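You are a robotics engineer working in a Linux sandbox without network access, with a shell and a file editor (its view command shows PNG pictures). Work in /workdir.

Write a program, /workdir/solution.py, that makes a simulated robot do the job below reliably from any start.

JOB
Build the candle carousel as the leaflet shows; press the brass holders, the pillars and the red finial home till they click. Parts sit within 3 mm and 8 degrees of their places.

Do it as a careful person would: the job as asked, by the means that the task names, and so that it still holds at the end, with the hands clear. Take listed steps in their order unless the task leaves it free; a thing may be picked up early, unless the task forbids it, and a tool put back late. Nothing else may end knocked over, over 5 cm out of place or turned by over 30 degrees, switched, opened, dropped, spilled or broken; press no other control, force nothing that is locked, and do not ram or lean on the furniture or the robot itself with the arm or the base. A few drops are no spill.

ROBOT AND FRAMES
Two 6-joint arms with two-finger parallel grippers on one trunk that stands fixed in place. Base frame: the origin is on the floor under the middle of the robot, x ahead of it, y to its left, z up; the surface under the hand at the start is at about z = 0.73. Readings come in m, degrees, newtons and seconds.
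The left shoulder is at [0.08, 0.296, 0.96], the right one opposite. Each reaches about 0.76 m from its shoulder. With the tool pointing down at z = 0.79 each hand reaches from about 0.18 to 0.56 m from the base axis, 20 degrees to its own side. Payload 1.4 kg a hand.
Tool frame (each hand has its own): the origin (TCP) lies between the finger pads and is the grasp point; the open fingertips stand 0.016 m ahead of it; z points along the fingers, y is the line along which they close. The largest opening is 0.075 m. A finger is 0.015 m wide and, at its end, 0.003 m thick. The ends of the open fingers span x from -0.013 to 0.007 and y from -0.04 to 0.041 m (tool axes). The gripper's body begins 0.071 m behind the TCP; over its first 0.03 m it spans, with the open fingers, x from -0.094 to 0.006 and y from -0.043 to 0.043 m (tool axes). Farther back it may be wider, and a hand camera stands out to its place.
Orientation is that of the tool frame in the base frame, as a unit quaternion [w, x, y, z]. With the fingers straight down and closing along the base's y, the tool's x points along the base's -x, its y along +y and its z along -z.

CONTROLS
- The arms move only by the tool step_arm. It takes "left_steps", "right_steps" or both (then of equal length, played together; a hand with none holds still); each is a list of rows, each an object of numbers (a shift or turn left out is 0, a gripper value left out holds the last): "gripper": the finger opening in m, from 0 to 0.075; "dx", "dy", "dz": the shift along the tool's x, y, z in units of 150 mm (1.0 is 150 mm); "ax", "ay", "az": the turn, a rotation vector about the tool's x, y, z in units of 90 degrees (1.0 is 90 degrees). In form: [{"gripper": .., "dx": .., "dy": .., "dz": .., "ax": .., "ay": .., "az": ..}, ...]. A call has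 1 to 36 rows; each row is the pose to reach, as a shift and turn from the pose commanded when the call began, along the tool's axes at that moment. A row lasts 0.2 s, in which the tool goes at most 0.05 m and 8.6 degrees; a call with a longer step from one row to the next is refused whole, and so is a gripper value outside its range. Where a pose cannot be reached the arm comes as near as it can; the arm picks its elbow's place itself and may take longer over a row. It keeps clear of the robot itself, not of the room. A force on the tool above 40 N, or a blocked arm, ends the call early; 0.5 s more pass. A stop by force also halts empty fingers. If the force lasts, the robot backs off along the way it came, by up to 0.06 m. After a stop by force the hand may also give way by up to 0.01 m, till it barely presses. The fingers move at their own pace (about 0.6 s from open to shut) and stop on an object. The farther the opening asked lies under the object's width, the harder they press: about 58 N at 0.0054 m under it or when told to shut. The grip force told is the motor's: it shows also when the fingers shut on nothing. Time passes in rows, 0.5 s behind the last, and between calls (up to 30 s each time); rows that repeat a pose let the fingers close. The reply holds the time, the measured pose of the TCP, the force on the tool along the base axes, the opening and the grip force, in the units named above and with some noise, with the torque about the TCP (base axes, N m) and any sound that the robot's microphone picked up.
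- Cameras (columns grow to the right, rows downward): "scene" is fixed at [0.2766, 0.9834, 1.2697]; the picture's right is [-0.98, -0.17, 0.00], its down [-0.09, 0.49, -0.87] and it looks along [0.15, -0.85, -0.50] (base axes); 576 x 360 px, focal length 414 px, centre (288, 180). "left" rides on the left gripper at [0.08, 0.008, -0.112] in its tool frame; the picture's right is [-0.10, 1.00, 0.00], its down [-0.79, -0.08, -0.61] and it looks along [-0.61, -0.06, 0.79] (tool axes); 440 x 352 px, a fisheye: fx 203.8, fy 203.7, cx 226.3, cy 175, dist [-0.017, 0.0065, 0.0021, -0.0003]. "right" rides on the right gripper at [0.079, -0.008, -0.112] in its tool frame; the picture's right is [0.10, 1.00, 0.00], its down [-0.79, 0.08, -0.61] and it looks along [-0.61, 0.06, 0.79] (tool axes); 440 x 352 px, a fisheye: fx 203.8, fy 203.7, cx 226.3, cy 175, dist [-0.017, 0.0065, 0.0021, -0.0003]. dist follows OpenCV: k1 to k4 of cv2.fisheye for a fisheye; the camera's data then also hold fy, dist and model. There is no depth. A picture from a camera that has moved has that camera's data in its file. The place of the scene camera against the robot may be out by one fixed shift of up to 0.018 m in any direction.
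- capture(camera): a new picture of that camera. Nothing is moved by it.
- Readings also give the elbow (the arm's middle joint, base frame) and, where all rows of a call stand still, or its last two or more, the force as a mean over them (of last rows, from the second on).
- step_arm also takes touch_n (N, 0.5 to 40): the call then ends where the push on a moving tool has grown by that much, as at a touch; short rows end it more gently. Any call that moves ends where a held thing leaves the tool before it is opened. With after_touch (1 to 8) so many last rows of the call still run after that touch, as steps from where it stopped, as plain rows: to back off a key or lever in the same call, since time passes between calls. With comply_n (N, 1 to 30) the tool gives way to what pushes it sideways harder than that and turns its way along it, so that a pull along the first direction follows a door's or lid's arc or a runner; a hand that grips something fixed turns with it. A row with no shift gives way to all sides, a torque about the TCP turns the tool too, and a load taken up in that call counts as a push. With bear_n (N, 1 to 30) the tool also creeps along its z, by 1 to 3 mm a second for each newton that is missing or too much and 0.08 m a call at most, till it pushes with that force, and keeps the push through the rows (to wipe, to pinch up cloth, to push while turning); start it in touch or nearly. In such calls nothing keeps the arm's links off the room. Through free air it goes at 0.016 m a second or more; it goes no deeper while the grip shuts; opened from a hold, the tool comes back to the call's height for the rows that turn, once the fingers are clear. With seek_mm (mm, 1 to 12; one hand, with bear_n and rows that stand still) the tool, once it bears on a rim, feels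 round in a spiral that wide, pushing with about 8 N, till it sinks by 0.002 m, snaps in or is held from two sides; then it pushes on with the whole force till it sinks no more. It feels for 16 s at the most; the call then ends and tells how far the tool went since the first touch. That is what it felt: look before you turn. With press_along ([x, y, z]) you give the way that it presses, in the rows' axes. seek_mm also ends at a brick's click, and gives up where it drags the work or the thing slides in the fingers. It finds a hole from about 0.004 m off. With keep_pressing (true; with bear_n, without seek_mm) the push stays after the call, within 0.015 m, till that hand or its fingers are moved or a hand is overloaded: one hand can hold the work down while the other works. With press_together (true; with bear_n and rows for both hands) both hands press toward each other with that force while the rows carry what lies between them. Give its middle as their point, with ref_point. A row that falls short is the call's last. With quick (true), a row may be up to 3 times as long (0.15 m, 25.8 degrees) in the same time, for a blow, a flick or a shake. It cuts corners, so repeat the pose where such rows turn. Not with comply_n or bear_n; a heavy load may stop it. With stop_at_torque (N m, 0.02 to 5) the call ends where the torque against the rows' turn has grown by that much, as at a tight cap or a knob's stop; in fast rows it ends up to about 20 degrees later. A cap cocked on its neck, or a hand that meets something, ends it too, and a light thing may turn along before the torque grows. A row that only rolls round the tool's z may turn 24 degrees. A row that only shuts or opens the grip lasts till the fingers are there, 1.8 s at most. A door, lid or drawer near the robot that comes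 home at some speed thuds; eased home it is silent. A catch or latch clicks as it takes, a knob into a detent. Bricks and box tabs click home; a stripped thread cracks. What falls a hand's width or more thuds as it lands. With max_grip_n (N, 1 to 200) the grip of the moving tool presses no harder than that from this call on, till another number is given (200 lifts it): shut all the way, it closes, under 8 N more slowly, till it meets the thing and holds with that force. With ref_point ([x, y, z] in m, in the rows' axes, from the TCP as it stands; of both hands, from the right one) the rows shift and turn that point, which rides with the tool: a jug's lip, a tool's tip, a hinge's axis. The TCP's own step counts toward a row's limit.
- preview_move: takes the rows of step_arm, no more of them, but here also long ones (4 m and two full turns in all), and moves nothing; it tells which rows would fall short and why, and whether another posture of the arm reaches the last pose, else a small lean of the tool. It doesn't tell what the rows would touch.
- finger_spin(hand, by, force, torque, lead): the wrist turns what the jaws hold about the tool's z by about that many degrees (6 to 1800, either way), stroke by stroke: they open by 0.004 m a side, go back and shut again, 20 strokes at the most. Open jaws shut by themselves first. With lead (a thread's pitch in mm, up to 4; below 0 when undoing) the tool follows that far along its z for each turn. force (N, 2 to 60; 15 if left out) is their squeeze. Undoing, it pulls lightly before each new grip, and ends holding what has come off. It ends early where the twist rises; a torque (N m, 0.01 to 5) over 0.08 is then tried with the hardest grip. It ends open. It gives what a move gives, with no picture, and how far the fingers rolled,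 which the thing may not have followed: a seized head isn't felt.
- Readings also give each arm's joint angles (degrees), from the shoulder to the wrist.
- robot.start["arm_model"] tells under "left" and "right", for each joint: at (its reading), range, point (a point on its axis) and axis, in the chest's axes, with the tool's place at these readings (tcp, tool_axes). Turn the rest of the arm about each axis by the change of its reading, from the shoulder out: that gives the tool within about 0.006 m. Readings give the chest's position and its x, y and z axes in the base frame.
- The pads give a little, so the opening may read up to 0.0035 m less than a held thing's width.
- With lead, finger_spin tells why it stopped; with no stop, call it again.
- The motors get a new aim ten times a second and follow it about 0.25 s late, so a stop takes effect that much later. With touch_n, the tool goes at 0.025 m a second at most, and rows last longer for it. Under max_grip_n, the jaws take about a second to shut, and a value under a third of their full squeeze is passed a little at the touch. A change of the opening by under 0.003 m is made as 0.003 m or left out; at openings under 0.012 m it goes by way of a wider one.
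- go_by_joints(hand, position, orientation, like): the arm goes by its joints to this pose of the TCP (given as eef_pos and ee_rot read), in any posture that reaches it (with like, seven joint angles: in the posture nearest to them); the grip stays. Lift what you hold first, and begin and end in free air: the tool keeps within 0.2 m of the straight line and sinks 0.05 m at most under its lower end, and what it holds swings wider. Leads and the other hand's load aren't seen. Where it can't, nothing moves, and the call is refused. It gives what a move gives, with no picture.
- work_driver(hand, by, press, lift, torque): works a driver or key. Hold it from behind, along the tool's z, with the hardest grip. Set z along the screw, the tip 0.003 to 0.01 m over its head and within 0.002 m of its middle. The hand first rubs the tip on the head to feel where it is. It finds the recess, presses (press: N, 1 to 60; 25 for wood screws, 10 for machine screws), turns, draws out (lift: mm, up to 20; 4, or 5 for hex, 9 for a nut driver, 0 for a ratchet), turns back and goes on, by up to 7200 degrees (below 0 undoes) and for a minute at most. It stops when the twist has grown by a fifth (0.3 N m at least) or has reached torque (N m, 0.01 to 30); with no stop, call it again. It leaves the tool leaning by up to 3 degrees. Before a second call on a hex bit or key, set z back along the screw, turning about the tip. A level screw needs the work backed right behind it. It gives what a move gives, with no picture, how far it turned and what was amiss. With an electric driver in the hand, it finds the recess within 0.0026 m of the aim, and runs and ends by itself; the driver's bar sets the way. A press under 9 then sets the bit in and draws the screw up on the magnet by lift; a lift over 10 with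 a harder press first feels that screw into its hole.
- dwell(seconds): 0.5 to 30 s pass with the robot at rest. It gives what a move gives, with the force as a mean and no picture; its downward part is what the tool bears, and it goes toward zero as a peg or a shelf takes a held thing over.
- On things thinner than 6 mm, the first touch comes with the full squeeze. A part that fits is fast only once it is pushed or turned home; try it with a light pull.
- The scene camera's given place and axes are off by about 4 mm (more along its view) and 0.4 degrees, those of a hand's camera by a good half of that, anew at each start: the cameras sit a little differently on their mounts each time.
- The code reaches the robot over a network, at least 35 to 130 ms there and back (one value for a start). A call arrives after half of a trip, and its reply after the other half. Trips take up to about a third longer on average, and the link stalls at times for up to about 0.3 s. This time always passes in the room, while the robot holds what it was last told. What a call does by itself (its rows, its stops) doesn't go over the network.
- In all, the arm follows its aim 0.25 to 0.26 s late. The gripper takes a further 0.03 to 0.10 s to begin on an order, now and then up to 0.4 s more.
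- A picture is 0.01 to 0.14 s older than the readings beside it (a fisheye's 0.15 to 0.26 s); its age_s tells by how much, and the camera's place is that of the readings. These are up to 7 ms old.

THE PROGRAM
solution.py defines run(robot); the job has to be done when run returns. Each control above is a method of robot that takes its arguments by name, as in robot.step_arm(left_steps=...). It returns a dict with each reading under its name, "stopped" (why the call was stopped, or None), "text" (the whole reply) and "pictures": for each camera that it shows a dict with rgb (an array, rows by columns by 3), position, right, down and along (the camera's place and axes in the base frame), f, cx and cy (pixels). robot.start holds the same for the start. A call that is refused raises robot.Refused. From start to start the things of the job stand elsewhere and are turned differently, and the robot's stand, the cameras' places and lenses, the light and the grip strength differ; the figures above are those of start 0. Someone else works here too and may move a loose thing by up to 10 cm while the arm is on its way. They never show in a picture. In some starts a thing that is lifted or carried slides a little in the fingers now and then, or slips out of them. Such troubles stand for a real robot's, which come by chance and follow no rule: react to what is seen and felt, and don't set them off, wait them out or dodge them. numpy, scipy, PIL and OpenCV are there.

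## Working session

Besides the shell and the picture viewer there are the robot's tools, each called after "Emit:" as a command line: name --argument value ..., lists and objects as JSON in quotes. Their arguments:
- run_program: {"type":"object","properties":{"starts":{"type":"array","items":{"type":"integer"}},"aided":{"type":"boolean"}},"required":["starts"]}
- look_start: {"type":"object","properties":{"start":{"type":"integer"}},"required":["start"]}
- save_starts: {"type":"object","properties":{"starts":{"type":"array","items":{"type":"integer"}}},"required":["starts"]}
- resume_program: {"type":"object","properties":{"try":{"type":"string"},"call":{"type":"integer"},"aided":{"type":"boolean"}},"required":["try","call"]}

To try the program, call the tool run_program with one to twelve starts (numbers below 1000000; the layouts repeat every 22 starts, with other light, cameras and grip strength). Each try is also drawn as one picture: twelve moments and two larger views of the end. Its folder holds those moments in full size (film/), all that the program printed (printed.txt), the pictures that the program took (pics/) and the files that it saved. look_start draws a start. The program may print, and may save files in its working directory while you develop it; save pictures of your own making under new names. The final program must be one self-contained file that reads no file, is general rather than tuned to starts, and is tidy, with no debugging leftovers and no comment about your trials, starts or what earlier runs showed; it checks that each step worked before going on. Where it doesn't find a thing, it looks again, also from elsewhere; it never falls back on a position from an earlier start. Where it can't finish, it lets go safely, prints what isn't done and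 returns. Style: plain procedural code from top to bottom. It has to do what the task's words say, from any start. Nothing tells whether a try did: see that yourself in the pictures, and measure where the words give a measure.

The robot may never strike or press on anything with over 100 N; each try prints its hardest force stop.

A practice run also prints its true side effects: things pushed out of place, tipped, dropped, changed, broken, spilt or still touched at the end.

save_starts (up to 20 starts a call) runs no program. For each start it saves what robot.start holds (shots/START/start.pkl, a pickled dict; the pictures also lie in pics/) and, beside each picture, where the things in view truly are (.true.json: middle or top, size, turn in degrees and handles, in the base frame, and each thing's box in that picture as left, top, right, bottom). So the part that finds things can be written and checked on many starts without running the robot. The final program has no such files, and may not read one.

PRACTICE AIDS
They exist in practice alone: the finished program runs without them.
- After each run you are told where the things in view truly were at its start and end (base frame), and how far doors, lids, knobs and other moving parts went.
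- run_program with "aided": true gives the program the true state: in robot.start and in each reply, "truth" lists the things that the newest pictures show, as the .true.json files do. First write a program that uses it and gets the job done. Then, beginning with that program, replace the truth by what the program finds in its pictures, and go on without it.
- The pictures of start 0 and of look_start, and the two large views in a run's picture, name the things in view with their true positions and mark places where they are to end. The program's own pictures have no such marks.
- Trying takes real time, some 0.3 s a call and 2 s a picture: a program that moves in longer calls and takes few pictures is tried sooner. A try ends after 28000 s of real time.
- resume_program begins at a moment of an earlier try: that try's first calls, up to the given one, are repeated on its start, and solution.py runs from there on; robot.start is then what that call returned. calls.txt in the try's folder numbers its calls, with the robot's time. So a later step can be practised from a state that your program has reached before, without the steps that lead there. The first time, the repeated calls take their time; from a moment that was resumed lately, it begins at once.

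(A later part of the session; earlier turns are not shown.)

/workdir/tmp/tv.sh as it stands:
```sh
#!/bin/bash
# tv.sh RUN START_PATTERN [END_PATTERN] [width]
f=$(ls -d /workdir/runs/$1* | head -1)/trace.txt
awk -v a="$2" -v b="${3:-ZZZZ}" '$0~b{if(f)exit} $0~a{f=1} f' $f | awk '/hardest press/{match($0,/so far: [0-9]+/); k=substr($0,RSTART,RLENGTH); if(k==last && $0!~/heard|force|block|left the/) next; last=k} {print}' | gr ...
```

View /workdir/runs/030_start82/film.png

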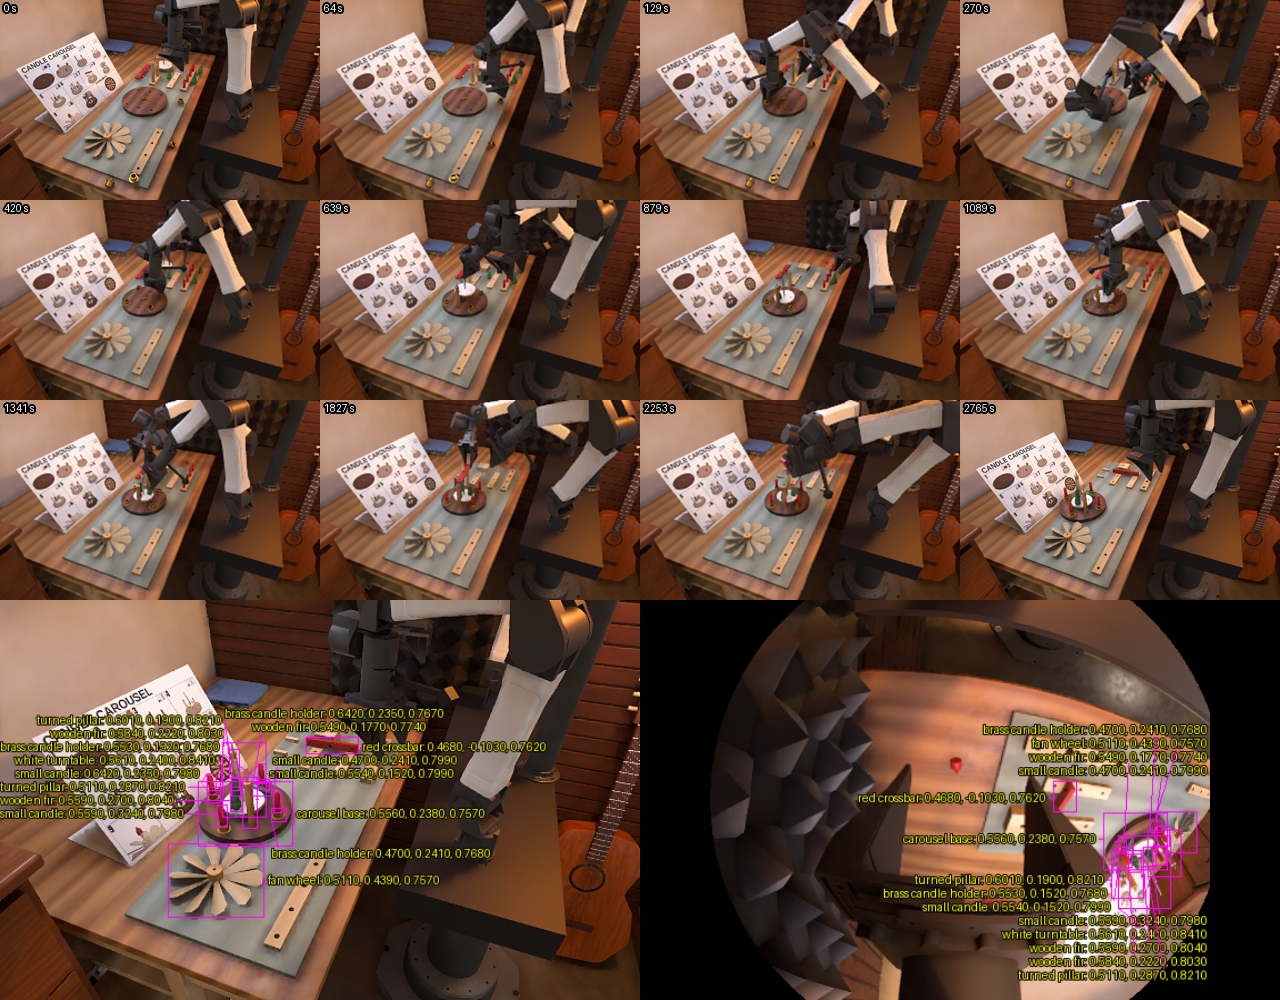

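```bash
cd /workdir && for s in 66 69 70 74 75 77 78 81 85; do echo "=== $s"; tmp/tv.sh 030_start$s CROSSBAR "FAN fan" 135 | grep -v "examine\|plan cross" | sed 's/measure/m/; s/open .*//' | cut -d' ' -f2- ; done
```

```text
=== 66
CROSSBAR crossbar [ 0 0 135] cost 5.1
at crossbar share 0.75 cover 0.09 [ 0. 0. 0. -0.1 -0. -0. ] miss [-0.33 -2.96 -1.12]
held crossbar opening 25.2 share 0.50 moved [-0.1 -0.4 -0.1 0.4 -0.3 0.5] lean -0/-27 at [ -2. -68. 10.]
carry crossbar cost 4.8 to rest
laid crossbar [-148. -50. 6.] t28 h26
CROSSBAR crossbar [ 0 0 135] cost 2.2
at crossbar share 0.76 cover 0.69 [-0.1 0.2 0.5 -0. 0.2 -0.1] miss [-0.49 0.73 -2.1 ]
held crossbar opening 23.0 share 0.62 moved [-0.1 0.2 -1.5 -0.4 -0.8 -0.5] lean -17/-0 at [ -0. -20. 11.]
carry crossbar cost 1.3 to seat
m 0.59 off [-3. -0.5 84.6] tilt [-0.2 -0.1] F [-0. -1. 0.] TT [-3.5 0.2] yaw 0.1 
m 0.65 off [-11.8 0.5 60.7] tilt [ 0.3 -0. ] F [ 4. -0. 1.] TT [-3.5 0.1] yaw -0.0 
aimed [0. 0.2] from 2.1
pushed 2 N reads [-10. 3.1 49.6] F [ 0. -0. 1.]
m 0.62 off [-9.5 3.5 51.1] tilt [ 1.6 -1. ] F [-0. 0. -1.] TT [-3.2 0.3] yaw 1.3 
!! left None ['left hand out of reach, approached as far as the arm can: row 12 (row 12: the arm would meet the other arm; sho
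m 0.68 off [-7.5 1.5 28.3] tilt [ 0.2 -0.3] F [ 1. -0. -0.] TT [-3.5 0.4] yaw 0.4 
aimed [0.1 0.2] from 4.4
!! left None ['left hand out of reach, approached as far as the arm can: row 8 (row 8: the arm would meet the other arm; short
pushed 3 N reads [-8.5 0.9 17.8] F [-0. 0. -0.]
m 0.63 off [-8.3 0.9 18.2] tilt [ 1.5 -0.3] F [ 1. -0. -1.] TT [-2.9 0.4] yaw 1.1 
m 0.66 off [-7.1 1. 23. ] tilt [ 0.6 -0. ] F [ 1. -0. -2.] TT [-2.9 0.4] yaw -0.0 
aimed [-0.3 0. ] from 3.8
!! left None ['left hand out of reach, approached as far as the arm can: row 14 (row 14: the arm would meet the other arm; sho
pushed 3 N reads [-7.8 1.4 14. ] F [-0. -0. -0.]
m 0.64 off [-7.4 1.9 15.4] tilt [ 1.9 -0.3] F [-1. 0. -1.] TT [-2.6 0.6] yaw 0.6 
!! left None ['left hand out of reach, approached as far as the arm can: row 2 (row 2: the arm would meet the other arm; short
m 0.66 off [-5.4 1.8 15.6] tilt [ 1.5 -0.3] F [ 1. 1. -0.] TT [-2.4 0.5] yaw 0.6 
m 0.68 off [-5.9 1.5 22.6] tilt [ 0.1 -0.1] F [ 4. 0. -1.] TT [-2.7 0.5] yaw -0.1 
aimed [-1.9 -0.4] from 4.1
!! left None ['left hand out of reach, approached as far as the arm can: row 13 (row 13: the arm would meet the other arm; sho
pushed 3 N reads [-8.9 0.1 16.7] F [ 0. 0. -0.]
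m 0.66 off [-8.3 0.3 17.6] tilt [0.7 0.1] F [-1. 1. -1.] TT [-2.9 0.4] yaw -1.4 
m 0.68 off [-6.9 1.6 23. ] tilt [-0.1 -0.2] F [3. 1. 0.] TT [-2.9 0.4] yaw -0.2 
aimed [-1.4 0.5] from 3.9
!! left None ['left hand out of reach, approached as far as the arm can: row 18 (row 18: the arm would meet the other arm; sho
pushed 3 N reads [-9.4 1. 13.9] F [ 1. -0. -0.]
m 0.67 off [-8.5 1.6 15. ] tilt [ 0.5 -0.2] F [-0. -0. -1.] TT [-3.2 0.3] yaw -0.8 
!! left None ['left hand out of reach, approached as far as the arm can: row 3 (row 3: the arm would meet the other arm; short
m 0.66 off [-6.3 1.5 15.6] tilt [ 0.7 -0.2] F [-1. 0. -0.] TT [-3.3 0.3] yaw -0.6 
m 0.67 off [-8.7 0.7 22.1] tilt [ 0.4 -0.1] F [ 4. 0. -1.] TT [-3.2 0.3] yaw 0.1 
aimed [-0.7 1.2] from 3.7
!! left None ['left hand out of reach, approached as far as the arm can: row 16 (row 16: the arm would meet the other arm; sho
pushed 3 N reads [-8.6 1.9 14.3] F [0. 1. 1.]
m 0.67 off [-9.1 1.6 15.5] tilt [ 0.8 -0.6] F [ 0. -0. 0.] TT [-3.3 0.3] yaw 0.2 
m 0.68 off [-6.9 1.1 24.4] tilt [ 0. -0.3] F [-0. -0. -2.] TT [-3.4 0.3] yaw 0.1 
aimed [ 1.6 -0.6] from 5.8
!! left None ['left hand out of reach, approached as far as the arm can: row 14 (row 14: the arm would meet the other arm; sho
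pushed 3 N reads [-7.2 0.6 13.9] F [ 0. -0. 0.]
m 0.64 off [-7.6 1. 15.2] tilt [ 1.8 -0.1] F [-0. 0. -1.] TT [-3. 0.4] yaw 0.6 
!! left None ['left hand out of reach, approached as far as the arm can: row 3 (row 3: the arm would meet the other arm; short
m 0.63 off [-4.5 0.7 15.2] tilt [ 1.1 -0.2] F [-0. 0. -0.] TT [-2.5 0.2] yaw 0.7 
aimed [ 0.4 -0.4 0.2 -0.4] from 2.2
!! left None ['left hand out of reach, approached as far as the arm can: row 4 (row 4: the arm would meet the other arm; short
pushed 3 N reads [ 0.7 -0.3 15.8] F [ 1. -0. 0.]
m 0.64 off [ 1.3 -0.4 15.8] tilt [-0.6 0.3] F [-1. -0. -1.] TT [-0.6 -0.2] yaw -0.1 
m 0.61 off [ 2.1 -0.2 17.3] tilt [-0.9 0.3] F [ 1. 0. -0.] TT [-0.1 -0.1] yaw -0.1 
m 0.61 off [ 1.5 -0. 24.4] tilt [-0.3 -0.1] F [-2. 2. -1.] TT [-0. -0.1] yaw 0.2 
aimed [0.1 0.2] from 5.8
pushed 3 N reads [0. 1.5 9.8] F [-2. 0. 2.]
m 0.60 off [-0.3 0.8 11. ] tilt [ 0.5 -0.5] F [ 1. -1. -1.] TT [-0.4 -0.1] yaw -0.6 
m 0.59 off [ 0.4 0.5 13.3] tilt [ 0.2 -0.3] F [ 4. 0. -0.] TT [-0.1 -0.2] yaw 0.0 
aimed [0.2 0.1 0.3 0.1] from 0.2
pushed 3 N reads [-0.9 1.4 1.1] F [0. 0. 0.]
m 0.52 off [-0.3 0.9 3.1] tilt [ 1.5 -0.5] F [ 2. -1. 0.] TT [-0.2 -0.1] yaw 0.1 
pushed 3 N reads [-1. 0.9 -1. ] F [-4. 1. 4.]
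m 0.51 off [-0.3 0.4 1.1] tilt [ 1.3 -0.3] F [ 0. -0. -1.] TT [-0.2 -0.2] yaw -0.0 
SEATED? crossbar click False share 0.61 off [-0.3 -0. 1. ] tilt [-0.3 -0.1]
=== 69
CROSSBAR crossbar [ 0 0 135] cost 7.4
at crossbar share 0.66 cover -0.12 [ 0.1 0.1 -0. 0. -0.7 0.1] miss [ 0.33 -0.59 -1.36]
held crossbar opening 25.3 share 0.65 moved [-0.5 -0.1 -0.4 0.6 -0.1 -0.1] lean 32/-24 at [ -2. -71. 9.]
carry crossbar cost 6.0 to seat
m 0.55 off [-2.6 -2.4 80.6] tilt [-1.4 -0. ] F [-1. -0. 1.] TT [1.9 2. ] yaw -0.6 
m 0.62 off [-49. -35. -75.4] tilt [17.7 10.8] F [-0. -0. 0.] TT [0.3 1.7] yaw -0.2 
aimed [-3.9 -2.6] from -27.5
pushed 2 N reads [-14.7 -8.4 8.8] F [-4. -2. -1.]
m 0.64 off [-19.1 -9.5 18.7] tilt [13.1 -7.2] F [4. 2. 0.] TT [1.6 1.3] yaw -6.8 
!! right stopped in row 22 (right hand): the held thing left the tool; the commanded pose is now the md one ['stopped in
m 0.14 off [-114.6 -73.7 -114.9] tilt [32.3 12.1] F [ 3. 1. -0.] TT [1.6 1.5] yaw -5.7 
put away crossbar False
LOST crossbar [-114. -73. 20.] t37 h20
CROSSBAR crossbar [ 0 0 135] cost 4.2
at crossbar share 0.69 cover 0.50 [-0.1 -0.1 -0. 0.1 0.1 -0. ] miss [-0.49 1.44 -1.39]
held crossbar opening 25.1 share 0.62 moved [-0.4 -0. -1.2 0.7 0.3 -0.3] lean 9/23 at [ 1. 25. 8.]
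carry crossbar cost 3.9 to seat
m 0.72 off [-5.8 -1.9 76.6] tilt [1. 0.1] F [-2. 1. 1.] TT [2.1 0.4] yaw 0.0 
m 0.72 off [ 5.8 1.8 58.7] tilt [ 0.6 -0.3] F [-1. -0. 0.] TT [2.2 0.6] yaw -0.1 
aimed [-0. 0.1] from 2.3
pushed 2 N reads [ 3.7 1.7 41.9] F [-2. 2. -0.]
m 0.74 off [ 3.9 2. 42.2] tilt [ 2.2 -1.2] F [-1. -0. -1.] TT [2.1 0.3] yaw -1.3 
m 0.64 off [ 8.6 -0.7 20.7] tilt [0.3 0.1] F [ 6. -2. 1.] TT [2.6 0.3] yaw -0.2 
aimed [-0.1 -0.1] from 0.7
pushed 3 N reads [ 4.9 -0.8 9.6] F [-3. 3. 4.]
m 0.52 off [ 4.8 0.1 14.3] tilt [1.1 0.6] F [-1. 1. -1.] TT [ 2.4 -0.1] yaw 2.8 
m 0.59 off [ 3. 0.7 14.5] tilt [-0.2 0.3] F [ 4. -2. 1.] TT [ 1.8 -0.2] yaw 0.7 
aimed [ 0.3 -0. 0.2 -0. ] from 0.9
pushed 3 N reads [-0.3 -1.1 -0.7] F [1. 2. 0.]
m 0.55 off [ 0.3 -0.9 2.5] tilt [0.9 0.6] F [ 1. -1. -0.] TT [ 0.7 -0.2] yaw -0.0 
pushed 3 N reads [ 0.5 -1.4 -2.6] F [-2. 1. 4.]
m 0.54 off [ 0. -0.6 1. ] tilt [0.7 0.2] F [-1. 2. -0.] TT [ 0.7 -0.2] yaw 0.2 
SEATED? crossbar click False share 0.59 off [-0.3 -0.3 0.9] tilt [0.4 0.1]
where is fir 1
LOST fir 1 [-30. 4. 33.] t0 h-73
hole at -11
FIR fir 1 [ 16. -27. 27.] cost 2.0
plan fir 1 [-88. 64. 37.] t101 h-114 cost 2.0 left lean 56/0 at [-2. -0. 26.]
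at fir 1 share 0.68 cover 0.73 [-0. -0.2 -0.3 -0.8 0.4 0. ] miss [-1.96 -0.69 -1.09]
held fir 1 opening 24.4 share 0.66 moved [-1. -0.7 -0.4 0.6 -1.2 -0.4] lean 54/1 at [-3. 0. 25.]
carry fir 1 cost 1.9 to seat
m 0.48 off [ 3.7 -2.6 33.5] tilt [0.1 2.3] F [-2. 1. 0.] TT [0.1 0.1] 
m 0.49 off [ 0.5 -0.3 13.7] tilt [-0.4 0.1] F [0. 0. 1.] TT [0.1 0.1] 
aimed [-0.3 -0.1] from 5.6
pushed 4 N reads [ 1.8 -1.5 -1.8] F [-2. 0. 4.]
m 0.49 off [-0.1 -0.4 0.4] tilt [0.4 1.3] F [ 1. 0. -1.] TT [-0.6 0.3] 
SEATED? fir 1 click False share 0.51 off [ 0.1 -0.1 -0.4] tilt [ 0.2 -0.1]
=== 70
CROSSBAR crossbar [ 0 0 135] cost 1.4
at crossbar share 0.67 cover 0.05 [ 0.1 -0.1 0.1 -0. -0.4 0. ] miss [ 0.64 -0.37 -2.68]
held crossbar opening 23.0 share 0.61 moved [ 0.2 0.2 -2.2 -0.3 -0.3 -0.5] lean 40/-1 at [ -0. -25. 8.]
carry crossbar cost 1.3 to seat
m 0.68 off [-7.4 -1.1 77.6] tilt [2. 1.] F [-1. -0. 1.] TT [-2.6 -2.2] yaw -0.2 
m 0.68 off [ 1. -7.8 58.4] tilt [0.2 0.5] F [4. 4. 0.] TT [-2.8 -2.2] yaw 0.3 
aimed [ 0.2 -0.1] from -0.4
pushed 2 N reads [ -8.3 -10.2 45.6] F [-1. -2. -0.]
m 0.66 off [ -7.8 -10.9 48. ] tilt [2.3 1.1] F [2. 3. 1.] TT [-2.3 -2.8] yaw 0.8 
m 0.67 off [-5.2 -8.2 20.2] tilt [-0. 0.4] F [4. 4. 0.] TT [-2.3 -2.8] yaw -0.0 
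aimed [0.2 0.2] from -0.2
pushed 3 N reads [-6.1 -7.1 10.7] F [-3. -3. 3.]
m 0.70 off [-4.4 -6.1 15.4] tilt [ 0.2 -0.1] F [-2. -2. -2.] TT [-2.1 -2.8] yaw -0.1 
m 0.70 off [-5.9 -8.1 19.2] tilt [0. 0.5] F [ 1. 0. -2.] TT [-2.1 -2.9] yaw 0.2 
aimed [0.1 0.4] from 0.7
pushed 3 N reads [-5.4 -7.2 11.2] F [-4. -5. 3.]
m 0.68 off [-4.1 -7. 15.7] tilt [-0.3 0.4] F [-1. -1. -1.] TT [-1.9 -3. ] yaw 0.6 
m 0.68 off [-3.8 -6.2 22.8] tilt [-0.1 -0.1] F [ 2. 2. -1.] TT [-2. -3.] yaw 0.2 
aimed [-0.3 0.4] from 3.7
pushed 3 N reads [-5.6 -7.6 11.4] F [-2. -2. 3.]
m 0.71 off [-4.9 -7. 15.7] tilt [1. 0.5] F [ 3. 2. -1.] TT [-2. -3.] yaw -0.6 
m 0.69 off [-6.6 -9.1 16.5] tilt [0.4 0.6] F [ 2. 4. -2.] TT [-2.6 -3.7] yaw -0.0 
aimed [0.3 0.5] from -0.5
pushed 3 N reads [-5.7 -7.5 13.3] F [-3. -2. 4.]
m 0.70 off [-4.8 -7.5 17.7] tilt [0. 0.2] F [ 0. 1. -0.] TT [-2. -2.9] yaw -0.2 
m 0.67 off [-4.9 -7. 25.9] tilt [-0. -0.] F [-2. -1. -2.] TT [-2. -2.8] yaw -0.0 
aimed [0.2 0.2] from 6.3
pushed 3 N reads [-5.1 -6.7 11.5] F [-3. -4. 4.]
m 0.70 off [-3.9 -6.2 15.6] tilt [0.3 0.4] F [3. 2. 0.] TT [-1.8 -2.9] yaw 0.3 
m 0.69 off [-5.8 -8.2 16.5] tilt [0.6 0.7] F [ 4. 4. -1.] TT [-2.3 -3.4] yaw 0.2 
aimed [ 0.1 -0.1] from 1.3
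pushed 3 N reads [-5.4 -7.5 13.4] F [-1. 0. 4.]
m 0.66 off [-4.3 -7.5 17.6] tilt [-1.6 0.3] F [1. 0. 0.] TT [-2. -2.8] yaw 2.2 
m 0.62 off [-4.3 -8. 18.5] tilt [-1.8 0.3] F [ 1. 1. -1.] TT [-2. -2.9] yaw 2.1 
m 0.64 off [-4.6 -7.2 24.3] tilt [0. 0.1] F [-3. -2. -1.] TT [-2. -2.9] yaw 0.1 
aimed [-0.1 -0.2] from 7.0
pushed 3 N reads [-4.9 -5.8 13.9] F [-1. -2. 5.]
m 0.63 off [-4.5 -6.1 15.3] tilt [0.7 0.2] F [ 2. 2. -0.] TT [-2.1 -2.8] yaw -0.3 
m 0.63 off [-5.3 -6.7 21.8] tilt [0.3 0.2] F [ 1. 0. -2.] TT [-2.1 -2.9] yaw -0.1 
aimed [ 0.3 -0.1] from 2.8
pushed 3 N reads [-4.8 -6.5 11.1] F [-1. -2. 4.]
m 0.62 off [-3.8 -6.1 15.8] tilt [-0.7 0.5] F [ 0. 1. -1.] TT [-2.1 -2.9] yaw 1.0 
m 0.64 off [-5.4 -7.6 18.4] tilt [0.3 0.6] F [ 0. 1. -2.] TT [-2.1 -2.9] yaw -0.1 
aimed [ 0.6 -0.7] from -0.2
pushed 3 N reads [-3.9 -6. 12.8] F [-1. -2. 5.]
m 0.62 off [-3. -6. 17.7] tilt [-1.3 0.2] F [4. 3. 1.] TT [-1.5 -2.1] yaw 1.8 
m 0.64 off [-3.5 -5.5 22.1] tilt [0.4 0.1] F [-1. -2. -2.] TT [-1.9 -2.8] yaw 0.2 
aimed [-0.4 -0.1] from 3.7
pushed 3 N reads [-3.4 -4.4 14.1] F [-2. -3. 4.]
m 0.64 off [-2.7 -3.8 18.7] tilt [-0.2 0. ] F [-2. -2. -1.] TT [-0.8 -1.3] yaw 0.4 
m 0.64 off [-0.2 -1.8 21.6] tilt [0. 0.1] F [-2. -3. -1.] TT [-0.8 -1.3] yaw -0.3 
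aimed [1.4 0.5] from 5.1
pushed 3 N reads [-0.2 -1.5 4.4] F [-0. 1. 2.]
m 0.61 off [-0.5 -0.7 5.2] tilt [0.7 1. ] F [-0. -0. -1.] TT [-0.7 -1. ] yaw -0.3 
pushed 3 N reads [-1.9 -0.2 -1.1] F [-3. -3. 4.]
m 0.62 off [-0.4 -0. 2.2] tilt [1.8 0.9] F [1. 3. 0.] TT [-0.6 -0.7] yaw -0.2 
SEATED? crossbar click False share 0.65 off [-0.3 -0.2 0.9] tilt [ 0.6 -0.3]
=== 74
CROSSBAR crossbar [ 0 0 135] cost 6.4
at crossbar share 0.39 cover -0.42 [ 0.1 0.2 -0. 0.1 -0.3 -0. ] miss [ 0.17 -3.44 -1.5 ]
held crossbar opening 25.1 share 0.74 moved [-3.1 -0.9 -2.4 0.9 0.2 -0. ] lean 24/-25 at [ -2. -71. 8.]
carry crossbar cost 5.3 to seat
m 0.63 off [ 0.7 -2.1 79.5] tilt [-0.8 0.7] F [-1. -0. 1.] TT [ 2. -2.3] yaw -0.5 
m 0.64 off [10.1 -9.6 64.6] tilt [-0.3 0. ] F [ 0. -0. 1.] TT [ 1.9 -2.4] yaw -0.8 
aimed [ 0.1 -0.3] from 5.5
pushed 2 N reads [ 1.5 -11.5 42.5] F [-2. 0. 1.]
m 0.62 off [ 1.3 -11.5 42.4] tilt [3.8 0.7] F [-0. -1. -1.] TT [ 1.2 -3.3] yaw -0.9 
m 0.63 off [ 4.1 -6.5 21.5] tilt [2.8 0.4] F [ 6. 2. -0.] TT [ 1.2 -3.3] yaw -0.1 
aimed [-0.1 -0.1] from 1.3
pushed 3 N reads [ 2.4 -8.9 10.2] F [-1. 0. 5.]
m 0.63 off [ 2.3 -8.4 15. ] tilt [ 4.6 -0.6] F [ 0. 1. -1.] TT [ 1.1 -3.5] yaw -2.6 
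m 0.57 off [ 0.1 -0.8 13.3] tilt [0.8 0.2] F [ 4. 2. -0.] TT [ 1. -1.1] yaw 0.4 
aimed [-0. 0.3 0.2 0.3] from 3.9
pushed 3 N reads [-2.3 -1.9 -2.4] F [0. 1. 1.]
m 0.57 off [-0.7 -1.3 1.8] tilt [0.1 0.6] F [ 0. 0. -2.] TT [ 0.2 -0.6] yaw -0.3 
pushed 3 N reads [-0.5 -1.8 -3.9] F [-3. -2. 4.]
m 0.53 off [-0.4 -1.4 0.9] tilt [-0.5 -0.1] F [2. 1. 1.] TT [ 0.1 -0.5] yaw -0.1 
SEATED? crossbar click False share 0.67 off [-0.9 -0.4 0.6] tilt [-0.3 -0.2]
=== 75
CROSSBAR crossbar [ 0 0 135] cost 3.2
at crossbar share 0.48 cover -0.41 [-0.1 -0. 0.2 0.1 0.1 0.1] miss [ 1.49 0.9 -0.11]
held crossbar opening 23.5 share 0.83 moved [ 5.9 -0.2 4.2 0.4 6.4 -0.2] lean 55/-0 at [ 0. -70. 7.]
carry crossbar cost 2.6 to seat
m 0.49 off [ 6.2 -1.9 74.8] tilt [0.4 1.2] F [-0. 0. 0.] TT [0.9 2.8] yaw -4.7 
m 0.49 off [ 4.5 7.2 62.7] tilt [0.5 0.2] F [-4. -2. -1.] TT [1.1 2.6] yaw -0.9 
aimed [ 0.4 -0. ] from 2.1
pushed 2 N reads [ 3.7 6.6 48.1] F [-2. -1. 1.]
m 0.41 off [26.8 -1. 49.1] tilt [-0.5 1.7] F [ 0. -0. -1.] TT [1.4 2.7] yaw -17.5 
m 0.43 off [-65.3 -33. -40.8] tilt [12. 9.3] F [-1. -0. 0.] TT [0.9 2.6] yaw 4.7 
aimed [1.9 0.5] from 0.6
pushed 2 N reads [ 6.6 4.1 37.1] F [1. 0. 1.]
m 0.45 off [ 9.5 1.8 39.4] tilt [ 4.9 -0.5] F [ 1. 1. -1.] TT [1.2 2.7] yaw -11.4 
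m 0.47 off [-84.8 -26.8 -40.6] tilt [19.9 0.9] F [1. 0. 3.] TT [0.9 2.6] yaw 22.8 
m 0.55 off [ 5.7 14. 63.3] tilt [0.2 1. ] F [ 2. 2. -0.] TT [2.4 1.8] yaw -1.0 
aimed [ 1. -0.6] from 4.5
pushed 2 N reads [ 7. -0.9 37.2] F [-3. -2. -1.]
m 0.57 off [ 6.8 -1.2 38.3] tilt [1.5 6. ] F [-2. -3. -1.] TT [2.4 0.9] yaw -3.5 
m 0.58 off [ 5.6 0.4 20.5] tilt [-0. 0.7] F [4. 4. 0.] TT [ 1.9 -0.1] yaw -0.4 
aimed [0.1 0.2] from 0.7
pushed 3 N reads [ 4. -1.4 8.9] F [-2. -2. 2.]
m 0.59 off [ 4.4 -0.4 14.7] tilt [ 1.2 -0.2] F [2. 1. 0.] TT [1.7 0.1] yaw -0.4 
m 0.59 off [ 0.7 0.1 13. ] tilt [0.4 0.1] F [5. 3. 0.] TT [0.9 0.2] yaw -0.1 
aimed [-0.2 -0.1 -0.3 -0.1] from 0.2
pushed 3 N reads [-0.3 -2.5 -1.7] F [-0. -0. 3.]
m 0.61 off [-0.9 -0.7 2.1] tilt [0.9 0.9] F [ 2. 1. -1.] TT [ 0.3 -0. ] yaw -0.1 
pushed 3 N reads [-1.7 -1.4 -4.1] F [-0. 0. 2.]
m 0.62 off [-1. -0.6 0.8] tilt [1.2 0. ] F [ 2. 1. -1.] TT [ 0.2 -0. ] yaw -0.2 
SEATED? crossbar click False share 0.63 off [-0.4 0. 0.3] tilt [ 0.5 -0.1]
=== 77
CROSSBAR crossbar [ 0 0 135] cost 1.6
at crossbar share 0.54 cover 0.22 [-0.1 -0.5 0. -0.1 0.4 0. ] miss [ 1.85 0.82 -1.2 ]
held crossbar opening 23.4 share 0.54 moved [ 0.1 -0.5 -1.8 0.7 -0.4 -0.2] lean 48/0 at [-0. 1. 6.]
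carry crossbar cost 1.5 to seat
m 0.64 off [ 0.3 -1.2 76.5] tilt [-1.5 0.8] F [-1. 0. 1.] TT [-2.2 2.4] yaw 0.5 
m 0.64 off [-4.7 4.8 60.2] tilt [1.1 0.3] F [ 5. 4. -0.] TT [-2.1 2.3] yaw -0.1 
aimed [-0.1 -0.2] from 3.8
pushed 2 N reads [-7.7 2.3 38.7] F [1. 1. 1.]
m 0.68 off [-9.2 1.6 38.6] tilt [4.6 2. ] F [ 0. 0. -1.] TT [-2.4 1.7] yaw -0.8 
m 0.56 off [-6. 3.2 17.4] tilt [2.3 0.8] F [5. 4. 0.] TT [-2.6 1.1] yaw -0.1 
aimed [ 0.2 -0.2] from -0.1
pushed 3 N reads [-6.2 1.9 12.2] F [-2. -2. 4.]
m 0.49 off [-6.2 2.8 15.2] tilt [1.9 0.6] F [ 0. 1. -1.] TT [-2.7 1.5] yaw -0.1 
m 0.57 off [-6.8 3.2 17.7] tilt [-0.7 0.3] F [4. 4. 0.] TT [-2.7 1.5] yaw -0.3 
aimed [-0.1 0. ] from -0.6
pushed 3 N reads [-6.5 2.8 11.8] F [-3. -2. 5.]
m 0.57 off [-6.3 3.3 15.1] tilt [-1.2 0.2] F [-1. -1. -0.] TT [-2.6 1.5] yaw 0.2 
m 0.55 off [-6. 2.7 23.5] tilt [1.5 0.5] F [-4. -5. -2.] TT [-2.6 1.4] yaw 0.3 
aimed [ 0.7 -0.1] from 3.6
pushed 3 N reads [-4.4 5.3 15.8] F [-4. -3. 4.]
m 0.50 off [-4.3 6.2 17.2] tilt [ 1.6 -0.1] F [-2. -1. -1.] TT [-2.3 2.6] yaw 0.6 
m 0.56 off [-6. 7.3 17.6] tilt [-0.9 0.3] F [3. 3. 0.] TT [-2.3 2.7] yaw 0.0 
aimed [ 1. -0.5] from -0.4
pushed 3 N reads [-4.2 5.3 12.1] F [-2. -2. 5.]
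m 0.56 off [-4.3 6.1 15.2] tilt [-2.8 0.3] F [ 1. 1. -1.] TT [-2.1 2.7] yaw 0.8 
m 0.58 off [-5.5 6. 22.6] tilt [1.7 0.6] F [-5. -3. -1.] TT [-2.1 2.7] yaw 0.3 
aimed [ 0.8 -0.4] from 6.1
pushed 3 N reads [-4.3 6. 13.8] F [-3. -2. 4.]
m 0.49 off [-3.9 6.6 15. ] tilt [0.6 0.6] F [0. 0. 0.] TT [-1.9 2.7] yaw 1.1 
m 0.57 off [-5.5 6.9 17.4] tilt [-0.3 0.7] F [ 5. 4. -0.] TT [-2. 2.8] yaw 0.1 
aimed [-0. -0.6] from 1.2
pushed 3 N reads [-4.9 5.4 12.6] F [-0. -3. 4.]
m 0.55 off [-4.6 6.2 15.8] tilt [-0.1 1. ] F [-0. 1. -1.] TT [-2. 2.7] yaw -0.2 
m 0.64 off [-3.7 6.1 18.3] tilt [-0.8 0.6] F [-0. -1. -1.] TT [-2. 2.7] yaw -0.3 
m 0.61 off [-4.9 6.2 21.7] tilt [-0.2 0.3] F [-5. -4. -1.] TT [-2. 2.6] yaw -0.3 
aimed [-0.1 -0.2] from 4.8
pushed 3 N reads [-4.3 5.9 14.3] F [-4. -5. 3.]
m 0.61 off [-4.2 6.6 15.6] tilt [0. 0.5] F [-0. -0. -2.] TT [-1.9 2.8] yaw -0.1 
m 0.62 off [-5.5 5.5 19.4] tilt [0.5 0.7] F [-1. -1. -2.] TT [-1.8 2.8] yaw -0.1 
aimed [-0.3 -0. ] from 2.0
pushed 3 N reads [-5.1 6. 12.4] F [-3. -3. 3.]
m 0.60 off [-4.9 7.1 15.3] tilt [0.4 0.4] F [-0. -1. -0.] TT [-1.8 2.9] yaw 1.4 
m 0.63 off [-5.5 7.2 17.6] tilt [-0.3 0.4] F [6. 5. 0.] TT [-2. 2.7] yaw -0.3 
aimed [-0. 0.7] from -0.8
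pushed 3 N reads [-5. 6.8 12.6] F [-1. -2. 4.]
m 0.60 off [-4.9 7.3 15.2] tilt [-0.9 0.3] F [3. 2. 0.] TT [-1.8 3. ] yaw 0.5 
m 0.63 off [-5.1 7. 22.1] tilt [0.2 0.2] F [-4. -3. -1.] TT [-2.1 2.7] yaw 0.1 
aimed [ 0.1 -0.4] from 4.6
pushed 3 N reads [-4.8 6.3 14.1] F [-2. -4. 5.]
m 0.64 off [-4.3 6.8 15.6] tilt [0.6 0.4] F [ 2. 1. -1.] TT [-2. 2.8] yaw -0.3 
m 0.64 off [-6.6 5.4 16.7] tilt [1. 0.9] F [ 1. 0. -2.] TT [-2.5 2.4] yaw -0.1 
aimed [0.9 0.7] from 2.3
pushed 3 N reads [-5.4 5.6 12.5] F [ 0. -1. 4.]
m 0.62 off [-5.2 6.6 15.3] tilt [0.1 0.3] F [ 1. 2. -0.] TT [-2.2 2.7] yaw 0.4 
m 0.62 off [-4.8 6.1 21.3] tilt [0.1 0.2] F [ 1. 1. -2.] TT [-2.2 2.6] yaw -0.1 
aimed [0.5 0.2] from 3.2
pushed 3 N reads [-5. 5.8 12.5] F [-0. -0. 4.]
m 0.64 off [-4.9 6.4 15.4] tilt [1. 0.3] F [3. 2. 0.] TT [-2.2 2.6] yaw -1.4 
m 0.64 off [-5.5 6.4 15.5] tilt [2.3 0.5] F [2. 2. 0.] TT [-2.2 2.7] yaw -1.3 
m 0.60 off [-5.6 6.7 18.2] tilt [0.2 0.6] F [ 5. 4. -0.] TT [-2.2 2.6] yaw -0.2 
aimed [0.2 0.1] from -0.7
pushed 3 N reads [-5. 5.8 12.4] F [-4. -4. 3.]
m 0.61 off [-5.1 6.8 15.5] tilt [0.7 0.6] F [-1. -1. -2.] TT [-2.2 2.6] yaw -0.8 
m 0.61 off [-6.5 4.9 17.6] tilt [0.4 0.8] F [ 4. 4. -0.] TT [-2.3 2.5] yaw -0.0 
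aimed [0.1 0.1] from -0.3
pushed 3 N reads [-5.7 5.4 12. ] F [-4. -3. 3.]
m 0.63 off [-5.5 6. 15.1] tilt [1.4 0.4] F [-1. -1. -0.] TT [-2.2 2.6] yaw -1.5 
m 0.63 off [-5.2 5.7 19.4] tilt [0.2 0.4] F [ 2. 0. -2.] TT [-2.2 2.6] yaw -0.3 
aimed [-0.7 -0.8] from 0.6
pushed 3 N reads [-6.4 4.4 11.8] F [ 0. -1. 5.]
m 0.63 off [-6.2 5.8 15. ] tilt [1.6 0.3] F [-2. -2. -2.] TT [-2.3 2.6] yaw -1.2 
m 0.58 off [-4.6 7.2 27.5] tilt [-0.1 -0.1] F [ 3. 3. -1.] TT [-2.5 2.4] yaw -0.0 
aimed [ 0.2 -0.6] from 4.9
pushed 3 N reads [-6.5 3.6 12.4] F [-2. -2. 4.]
m 0.57 off [-6.6 4.1 15.4] tilt [0.1 0.6] F [ 1. -0. -1.] TT [-2.4 2.3] yaw -0.1 
m 0.62 off [-7.5 4.6 22.3] tilt [1. 0.3] F [ 2. 2. -1.] TT [-2.6 2. ] yaw -0.1 
aimed [0.6 0.2] from 4.3
pushed 3 N reads [-6.3 3.9 12. ] F [-1. -2. 4.]
m 0.57 off [-5.8 4.7 14.8] tilt [-0.5 0.2] F [-1. -1. -1.] TT [-2.5 2.1] yaw 0.9 
m 0.57 off [-0.9 -1.2 15. ] tilt [0.1 0.3] F [-4. -4. -0.] TT [-0.7 0.2] yaw 0.1 
aimed [-0.1 -0.1 -0. -0.1] from 2.9
pushed 3 N reads [-0.6 -1.8 1.1] F [1. 0. 3.]
m 0.58 off [-0.5 -0.9 2. ] tilt [0.2 0.6] F [-2. -2. -1.] TT [-0.2 0. ] yaw -0.1 
pushed 3 N reads [-0.6 -1.3 -1. ] F [-4. -4. 4.]
m 0.58 off [-0.5 -1. 0.9] tilt [0.1 0. ] F [4. 2. 0.] TT [-0.2 -0.1] yaw -0.0 
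SEATED? crossbar click False share 0.58 off [-0.7 -0.8 0.2] tilt [ 0.9 -0.2]
=== 78
CROSSBAR crossbar [ 0 0 135] cost 5.9
at crossbar share 0.59 cover -0.18 [ 0.2 0.8 -0.3 0.1 -0.1 0.1] miss [ 1.01 -0.37 -0.94]
held crossbar opening 25.2 share 0.34 moved [10.9 10. 12.1 -3.9 11.5 -6.2] lean 53/-17 at [ -0. -74. 9.]
carry crossbar cost 5.9 to seat
m 0.68 off [-1.2 -4. 98.2] tilt [ -1.7 -12.6] F [3. 2. 1.] TT [ 1.9 -1.9] yaw -2.9 
m 0.71 off [ 5.8 -8.5 60.9] tilt [5.5 0.5] F [-4. -4. -1.] TT [ 2.1 -2. ] yaw -0.2 
aimed [ 0.4 -0. ] from 2.2
pushed 2 N reads [ 4.1 -9.9 40. ] F [-1. -1. -0.]
m 0.65 off [ 3.5 -9.6 39.4] tilt [11.1 1.7] F [3. 2. 1.] TT [ 1.2 -3. ] yaw -1.3 
m 0.66 off [ 4.4 -8.4 19. ] tilt [-4.5 0.4] F [5. 3. 0.] TT [ 0.9 -2.8] yaw -0.1 
aimed [ 0.2 -0.2] from 1.0
pushed 3 N reads [ 1.6 -7.8 10.6] F [-3. -1. 5.]
m 0.64 off [ 2.5 -7.3 15.2] tilt [-3.9 0. ] F [ 0. -0. -1.] TT [ 0.9 -3. ] yaw -0.2 
m 0.62 off [ 2.3 -8.9 22.7] tilt [-0.3 0.2] F [-5. -3. -1.] TT [ 0.8 -3.2] yaw -0.2 
aimed [ 0.3 -0.2] from 4.2
pushed 3 N reads [ 2.5 -7.9 12.6] F [-2. -1. 5.]
m 0.63 off [ 2.5 -6.9 14.9] tilt [-0. 0.] F [-0. 1. 0.] TT [ 1.2 -3.1] yaw 0.1 
m 0.65 off [ 0.3 -2.9 14.8] tilt [ 0.2 -0. ] F [-5. -3. -1.] TT [ 0.4 -1.7] yaw -0.2 
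aimed [0.3 0.1 0.2 0.1] from 3.9
pushed 3 N reads [-1. -1.8 -0. ] F [-1. -1. 2.]
m 0.66 off [-1. -1.3 1.1] tilt [1.5 0.3] F [ 2. 4. -0.] TT [ 0. -0.7] yaw -0.2 
SEATED? crossbar click False share 0.59 off [-1.6 -0.8 1. ] tilt [-0.2 -0.2]
=== 81
CROSSBAR crossbar [ 0 0 135] cost 5.5
at crossbar share 0.69 cover -0.05 [ 0.1 0.5 -0.2 0.1 0.1 -0.1] miss [ 0.78 -0.17 -1.97]
held crossbar opening 25.2 share 0.60 moved [ 0.2 -0.6 -1.4 -0. -0.2 0.6] lean 32/-19 at [ -1. -70. 8.]
carry crossbar cost 5.0 to seat
m 0.65 off [-4.9 0.7 73.4] tilt [0.3 1. ] F [5. 3. 2.] TT [-0.2 -0. ] yaw 0.6 
m 0.65 off [-0.4 -0.8 60.1] tilt [0.2 0.5] F [4. 3. 1.] TT [-0.3 0.1] yaw -0.2 
aimed [0.3 0.2] from 1.7
pushed 2 N reads [-3. -4.3 38.8] F [-1. -0. 1.]
m 0.65 off [-3. -4.4 41. ] tilt [1.8 2.1] F [4. 1. 1.] TT [-0.4 -0.6] yaw -0.4 
m 0.65 off [-1. -1.4 21.8] tilt [0.1 0.5] F [4. 3. 1.] TT [-0.7 -0.9] yaw -0.2 
aimed [0.2 0.1] from 5.4
pushed 3 N reads [-1.5 -3.1 8.2] F [-2. -1. 4.]
m 0.62 off [-1.9 -1.4 14.1] tilt [ 0.3 -0.6] F [-1. -1. -1.] TT [-0.5 -0.5] yaw 0.9 
m 0.58 off [-0.3 -1.1 13.4] tilt [0.2 0.2] F [-4. -4. -2.] TT [-0.4 -0.4] yaw 0.1 
aimed [-0. 0.1 0.2 0.1] from 1.6
pushed 3 N reads [-0.7 -1.2 0.3] F [-0. 0. 3.]
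m 0.52 off [-1.2 -0.6 1.7] tilt [1.2 0.4] F [ 0. -1. -1.] TT [-0.2 -0.2] yaw 0.2 
pushed 3 N reads [-0.9 -1.3 -3.2] F [-1. -2. 4.]
m 0.50 off [-0.9 -0.5 1. ] tilt [ 1.2 -0.1] F [-1. 0. -1.] TT [-0.2 -0.2] yaw 0.1 
SEATED? crossbar click False share 0.66 off [-0.5 -0.5 0.7] tilt [-0.5 -0.1]
=== 85
CROSSBAR crossbar [ 0 0 135] cost 8.5
at crossbar share 0.62 cover -0.01 [ 0. 0.2 -0.1 0.3 0.4 0.1] miss [-0.69 -0.09 -1.44]
held crossbar opening 25.2 share 0.46 moved [ 0.1 -0.7 -0.6 0.2 -0. 0.7] lean -1/-32 at [ -2. -68. 9.]
carry crossbar cost 8.6 to rest
laid crossbar [-131. 51. 8.] t28 h-32
CROSSBAR crossbar [ 0 0 135] cost 5.3
no way for left [0.49 0.09 0.8 ] leeway 17 gaps [33.05 3.47]
at crossbar share 0.76 cover 0.74 [-0. -0.2 -0.3 0.6 -0.4 0.1] miss [-0.25 1.3 -2.31]
held crossbar opening 23.2 share 0.66 moved [ 0.9 -0.2 -1.8 0.5 -1.2 -0.1] lean -31/0 at [ 0. 29. 8.]
carry crossbar cost 4.5 to seat
m 0.71 off [-10.2 3.9 80.1] tilt [-5. 0.3] F [-6. 1. -1.] TT [-0.1 -0.8] yaw -0.8 
m 0.68 off [-1.7 -2.5 59.2] tilt [-5.1 -0.6] F [-1. 2. 1.] TT [-0. -1.1] yaw -0.1 
aimed [0.1 0.3] from 1.9
pushed 2 N reads [-2.1 0.8 39.8] F [-2. 1. -0.]
m 0.60 off [-2.7 0.8 38.1] tilt [-2.3 -2.2] F [ 6. -1. 0.] TT [-0.4 -0.4] yaw 1.8 
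m 0.65 off [ 0.6 -1.7 20.5] tilt [-5.5 -0.7] F [ 5. -2. -0.] TT [-1.3 -1. ] yaw -0.1 
aimed [-2.2 0.8] from -1.9
pushed 3 N reads [-5.8 -0.9 9.7] F [-3. 1. 3.]
m 0.67 off [-5.5 -1.2 14.3] tilt [-6.1 -0.3] F [ 2. -1. 0.] TT [-2.5 -0.6] yaw -1.7 
m 0.67 off [-0.3 -0.7 14.4] tilt [-6.3 -0.3] F [-1. -0. -0.] TT [-1.5 -0.8] yaw 0.0 
aimed [0.1 0.2 0.2 0.3] from 0.8
pushed 3 N reads [1.1 2.1 1.3] F [-1. 1. 3.]
m 0.61 off [0.1 0.4 3.2] tilt [-5.8 -1.5] F [-0. 0. -1.] TT [-1.6 -1. ] yaw 0.2 
pushed 3 N reads [-0.2 -0.2 -1.4] F [-2. 1. 4.]
m 0.64 off [0.2 0.2 2.5] tilt [-5.6 -0.9] F [ 3. -0. 1.] TT [-1.7 -1. ] yaw 0.1 
SEATED? crossbar click False share 0.56 0.56 off [-0.3 0.3 0.9] tilt [-0.7 -0.1]
```

```bash
cd /workdir && cat tmp/show.py; python tmp/show.py 030_start82 2 75 4 275:crossbar 276:crossbar 285:crossbar 286:crossbar
```

```text
"""show.py run out half zoom idx[:name] ...   crops of logged views with the model's edges; half=0 -> whole picture"""
import sys,pickle,glob; sys.path.insert(0,'/workdir')
from lib import *
def load(run):
    f=open(glob.glob(f'/workdir/runs/{run}*/log.pkl')[0],'rb'); L=[]
    while f.peek(1): L.append(pickle.load(f))
    return L[0] if isinstance(L[0],list) else L
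def restore(l):
    WORLD.clear(); WORLD.update(pickle.loads(pickle.dumps(l['world']))); ARM.update(pickle.loads(pickle.dumps(l['arm'])))
    v=dict(l['view']); v['image']=v['image'].astype(np.float32); g=np.log(cv2.GaussianBlur(v['image'],(0,0),.6)+10)
    v['colours']=np.dstack([g[...,0]-g[...,1],g[...,1]-g[...,2],g.mean(2)]); return v
def paint(v,half,k,name=None,dots=True,text=''):
    im=cv2.resize(v['image'].astype(np.uint8)[...,::-1],None,fx=k,fy=k,interpolation=cv2.INTER_CUBIC)
    if dots:
        scene=bodies(VISIBLE); e=edges(v,scene,[i for i,b in enumerate(scene) if b['role']!='backdrop'],2)
        for p in project(v,e['X']): cv2.circle(im,tuple(np.round((p+.5)*k-.5).astype(int)),int(k>3),(255,255,0),-1)
    if half:
        if isinstance(name,str) and name not in WORLD: name=None
        u=project(v,apply(where(name),SHAPES[WORLD[name]['kind']][0]['middle'])) if isinstance(name,str) else project(v,np.array(name)) if name is not None else np.array([226,150])
        im=cv2.getRectSubPix(im,(int(2*half*k),)*2,tuple((u+.5)*k))
    else: im=im[:int(235*k)]
    im=im[::-1,::-1].copy(); cv2.putText(im,text,(3,12),0,.45,(0,255,255),1); return im
def sheet(ims,cols,out='/workdir/tmp/a.png'):
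    ims=list(ims)
    while len(ims)%cols and len(ims)>cols: ims.append(ims[0]*0)
    cv2.imwrite(out,np.vstack([np.hstack(ims[i:i+cols]) for i in range(0,len(ims),cols)]))
if __name__=='__main__':
    L=load(sys.argv[1])
    if len(sys.argv)==2: print([(i,l['tag']) for i,l in enumerate(L)]); sys.exit()
    cols,half,k=int(sys.argv[2]),float(sys.argv[3]),float(sys.argv[4]); ims=[]
    for a in sys.argv[5:]:
        i,_,name=a.partition(':'); dots=not i.endswith('n'); i=int(i.rstrip('n')); v=restore(L[i])
        ims.append(paint(v,half,k,name.replace('_',' ') or None,dots,f"{i} {L[i]['tag']}"))
    sheet(ims,cols)
```

```bash
cd /workdir && python tmp/show.py 030_start82 3 62 3.6 243:crossbar 244:crossbar 276:crossbar 285:crossbar 286:crossbar 290:crossbar 303:crossbar 304:crossbar 306:crossbar
```

```text
(no output)
```

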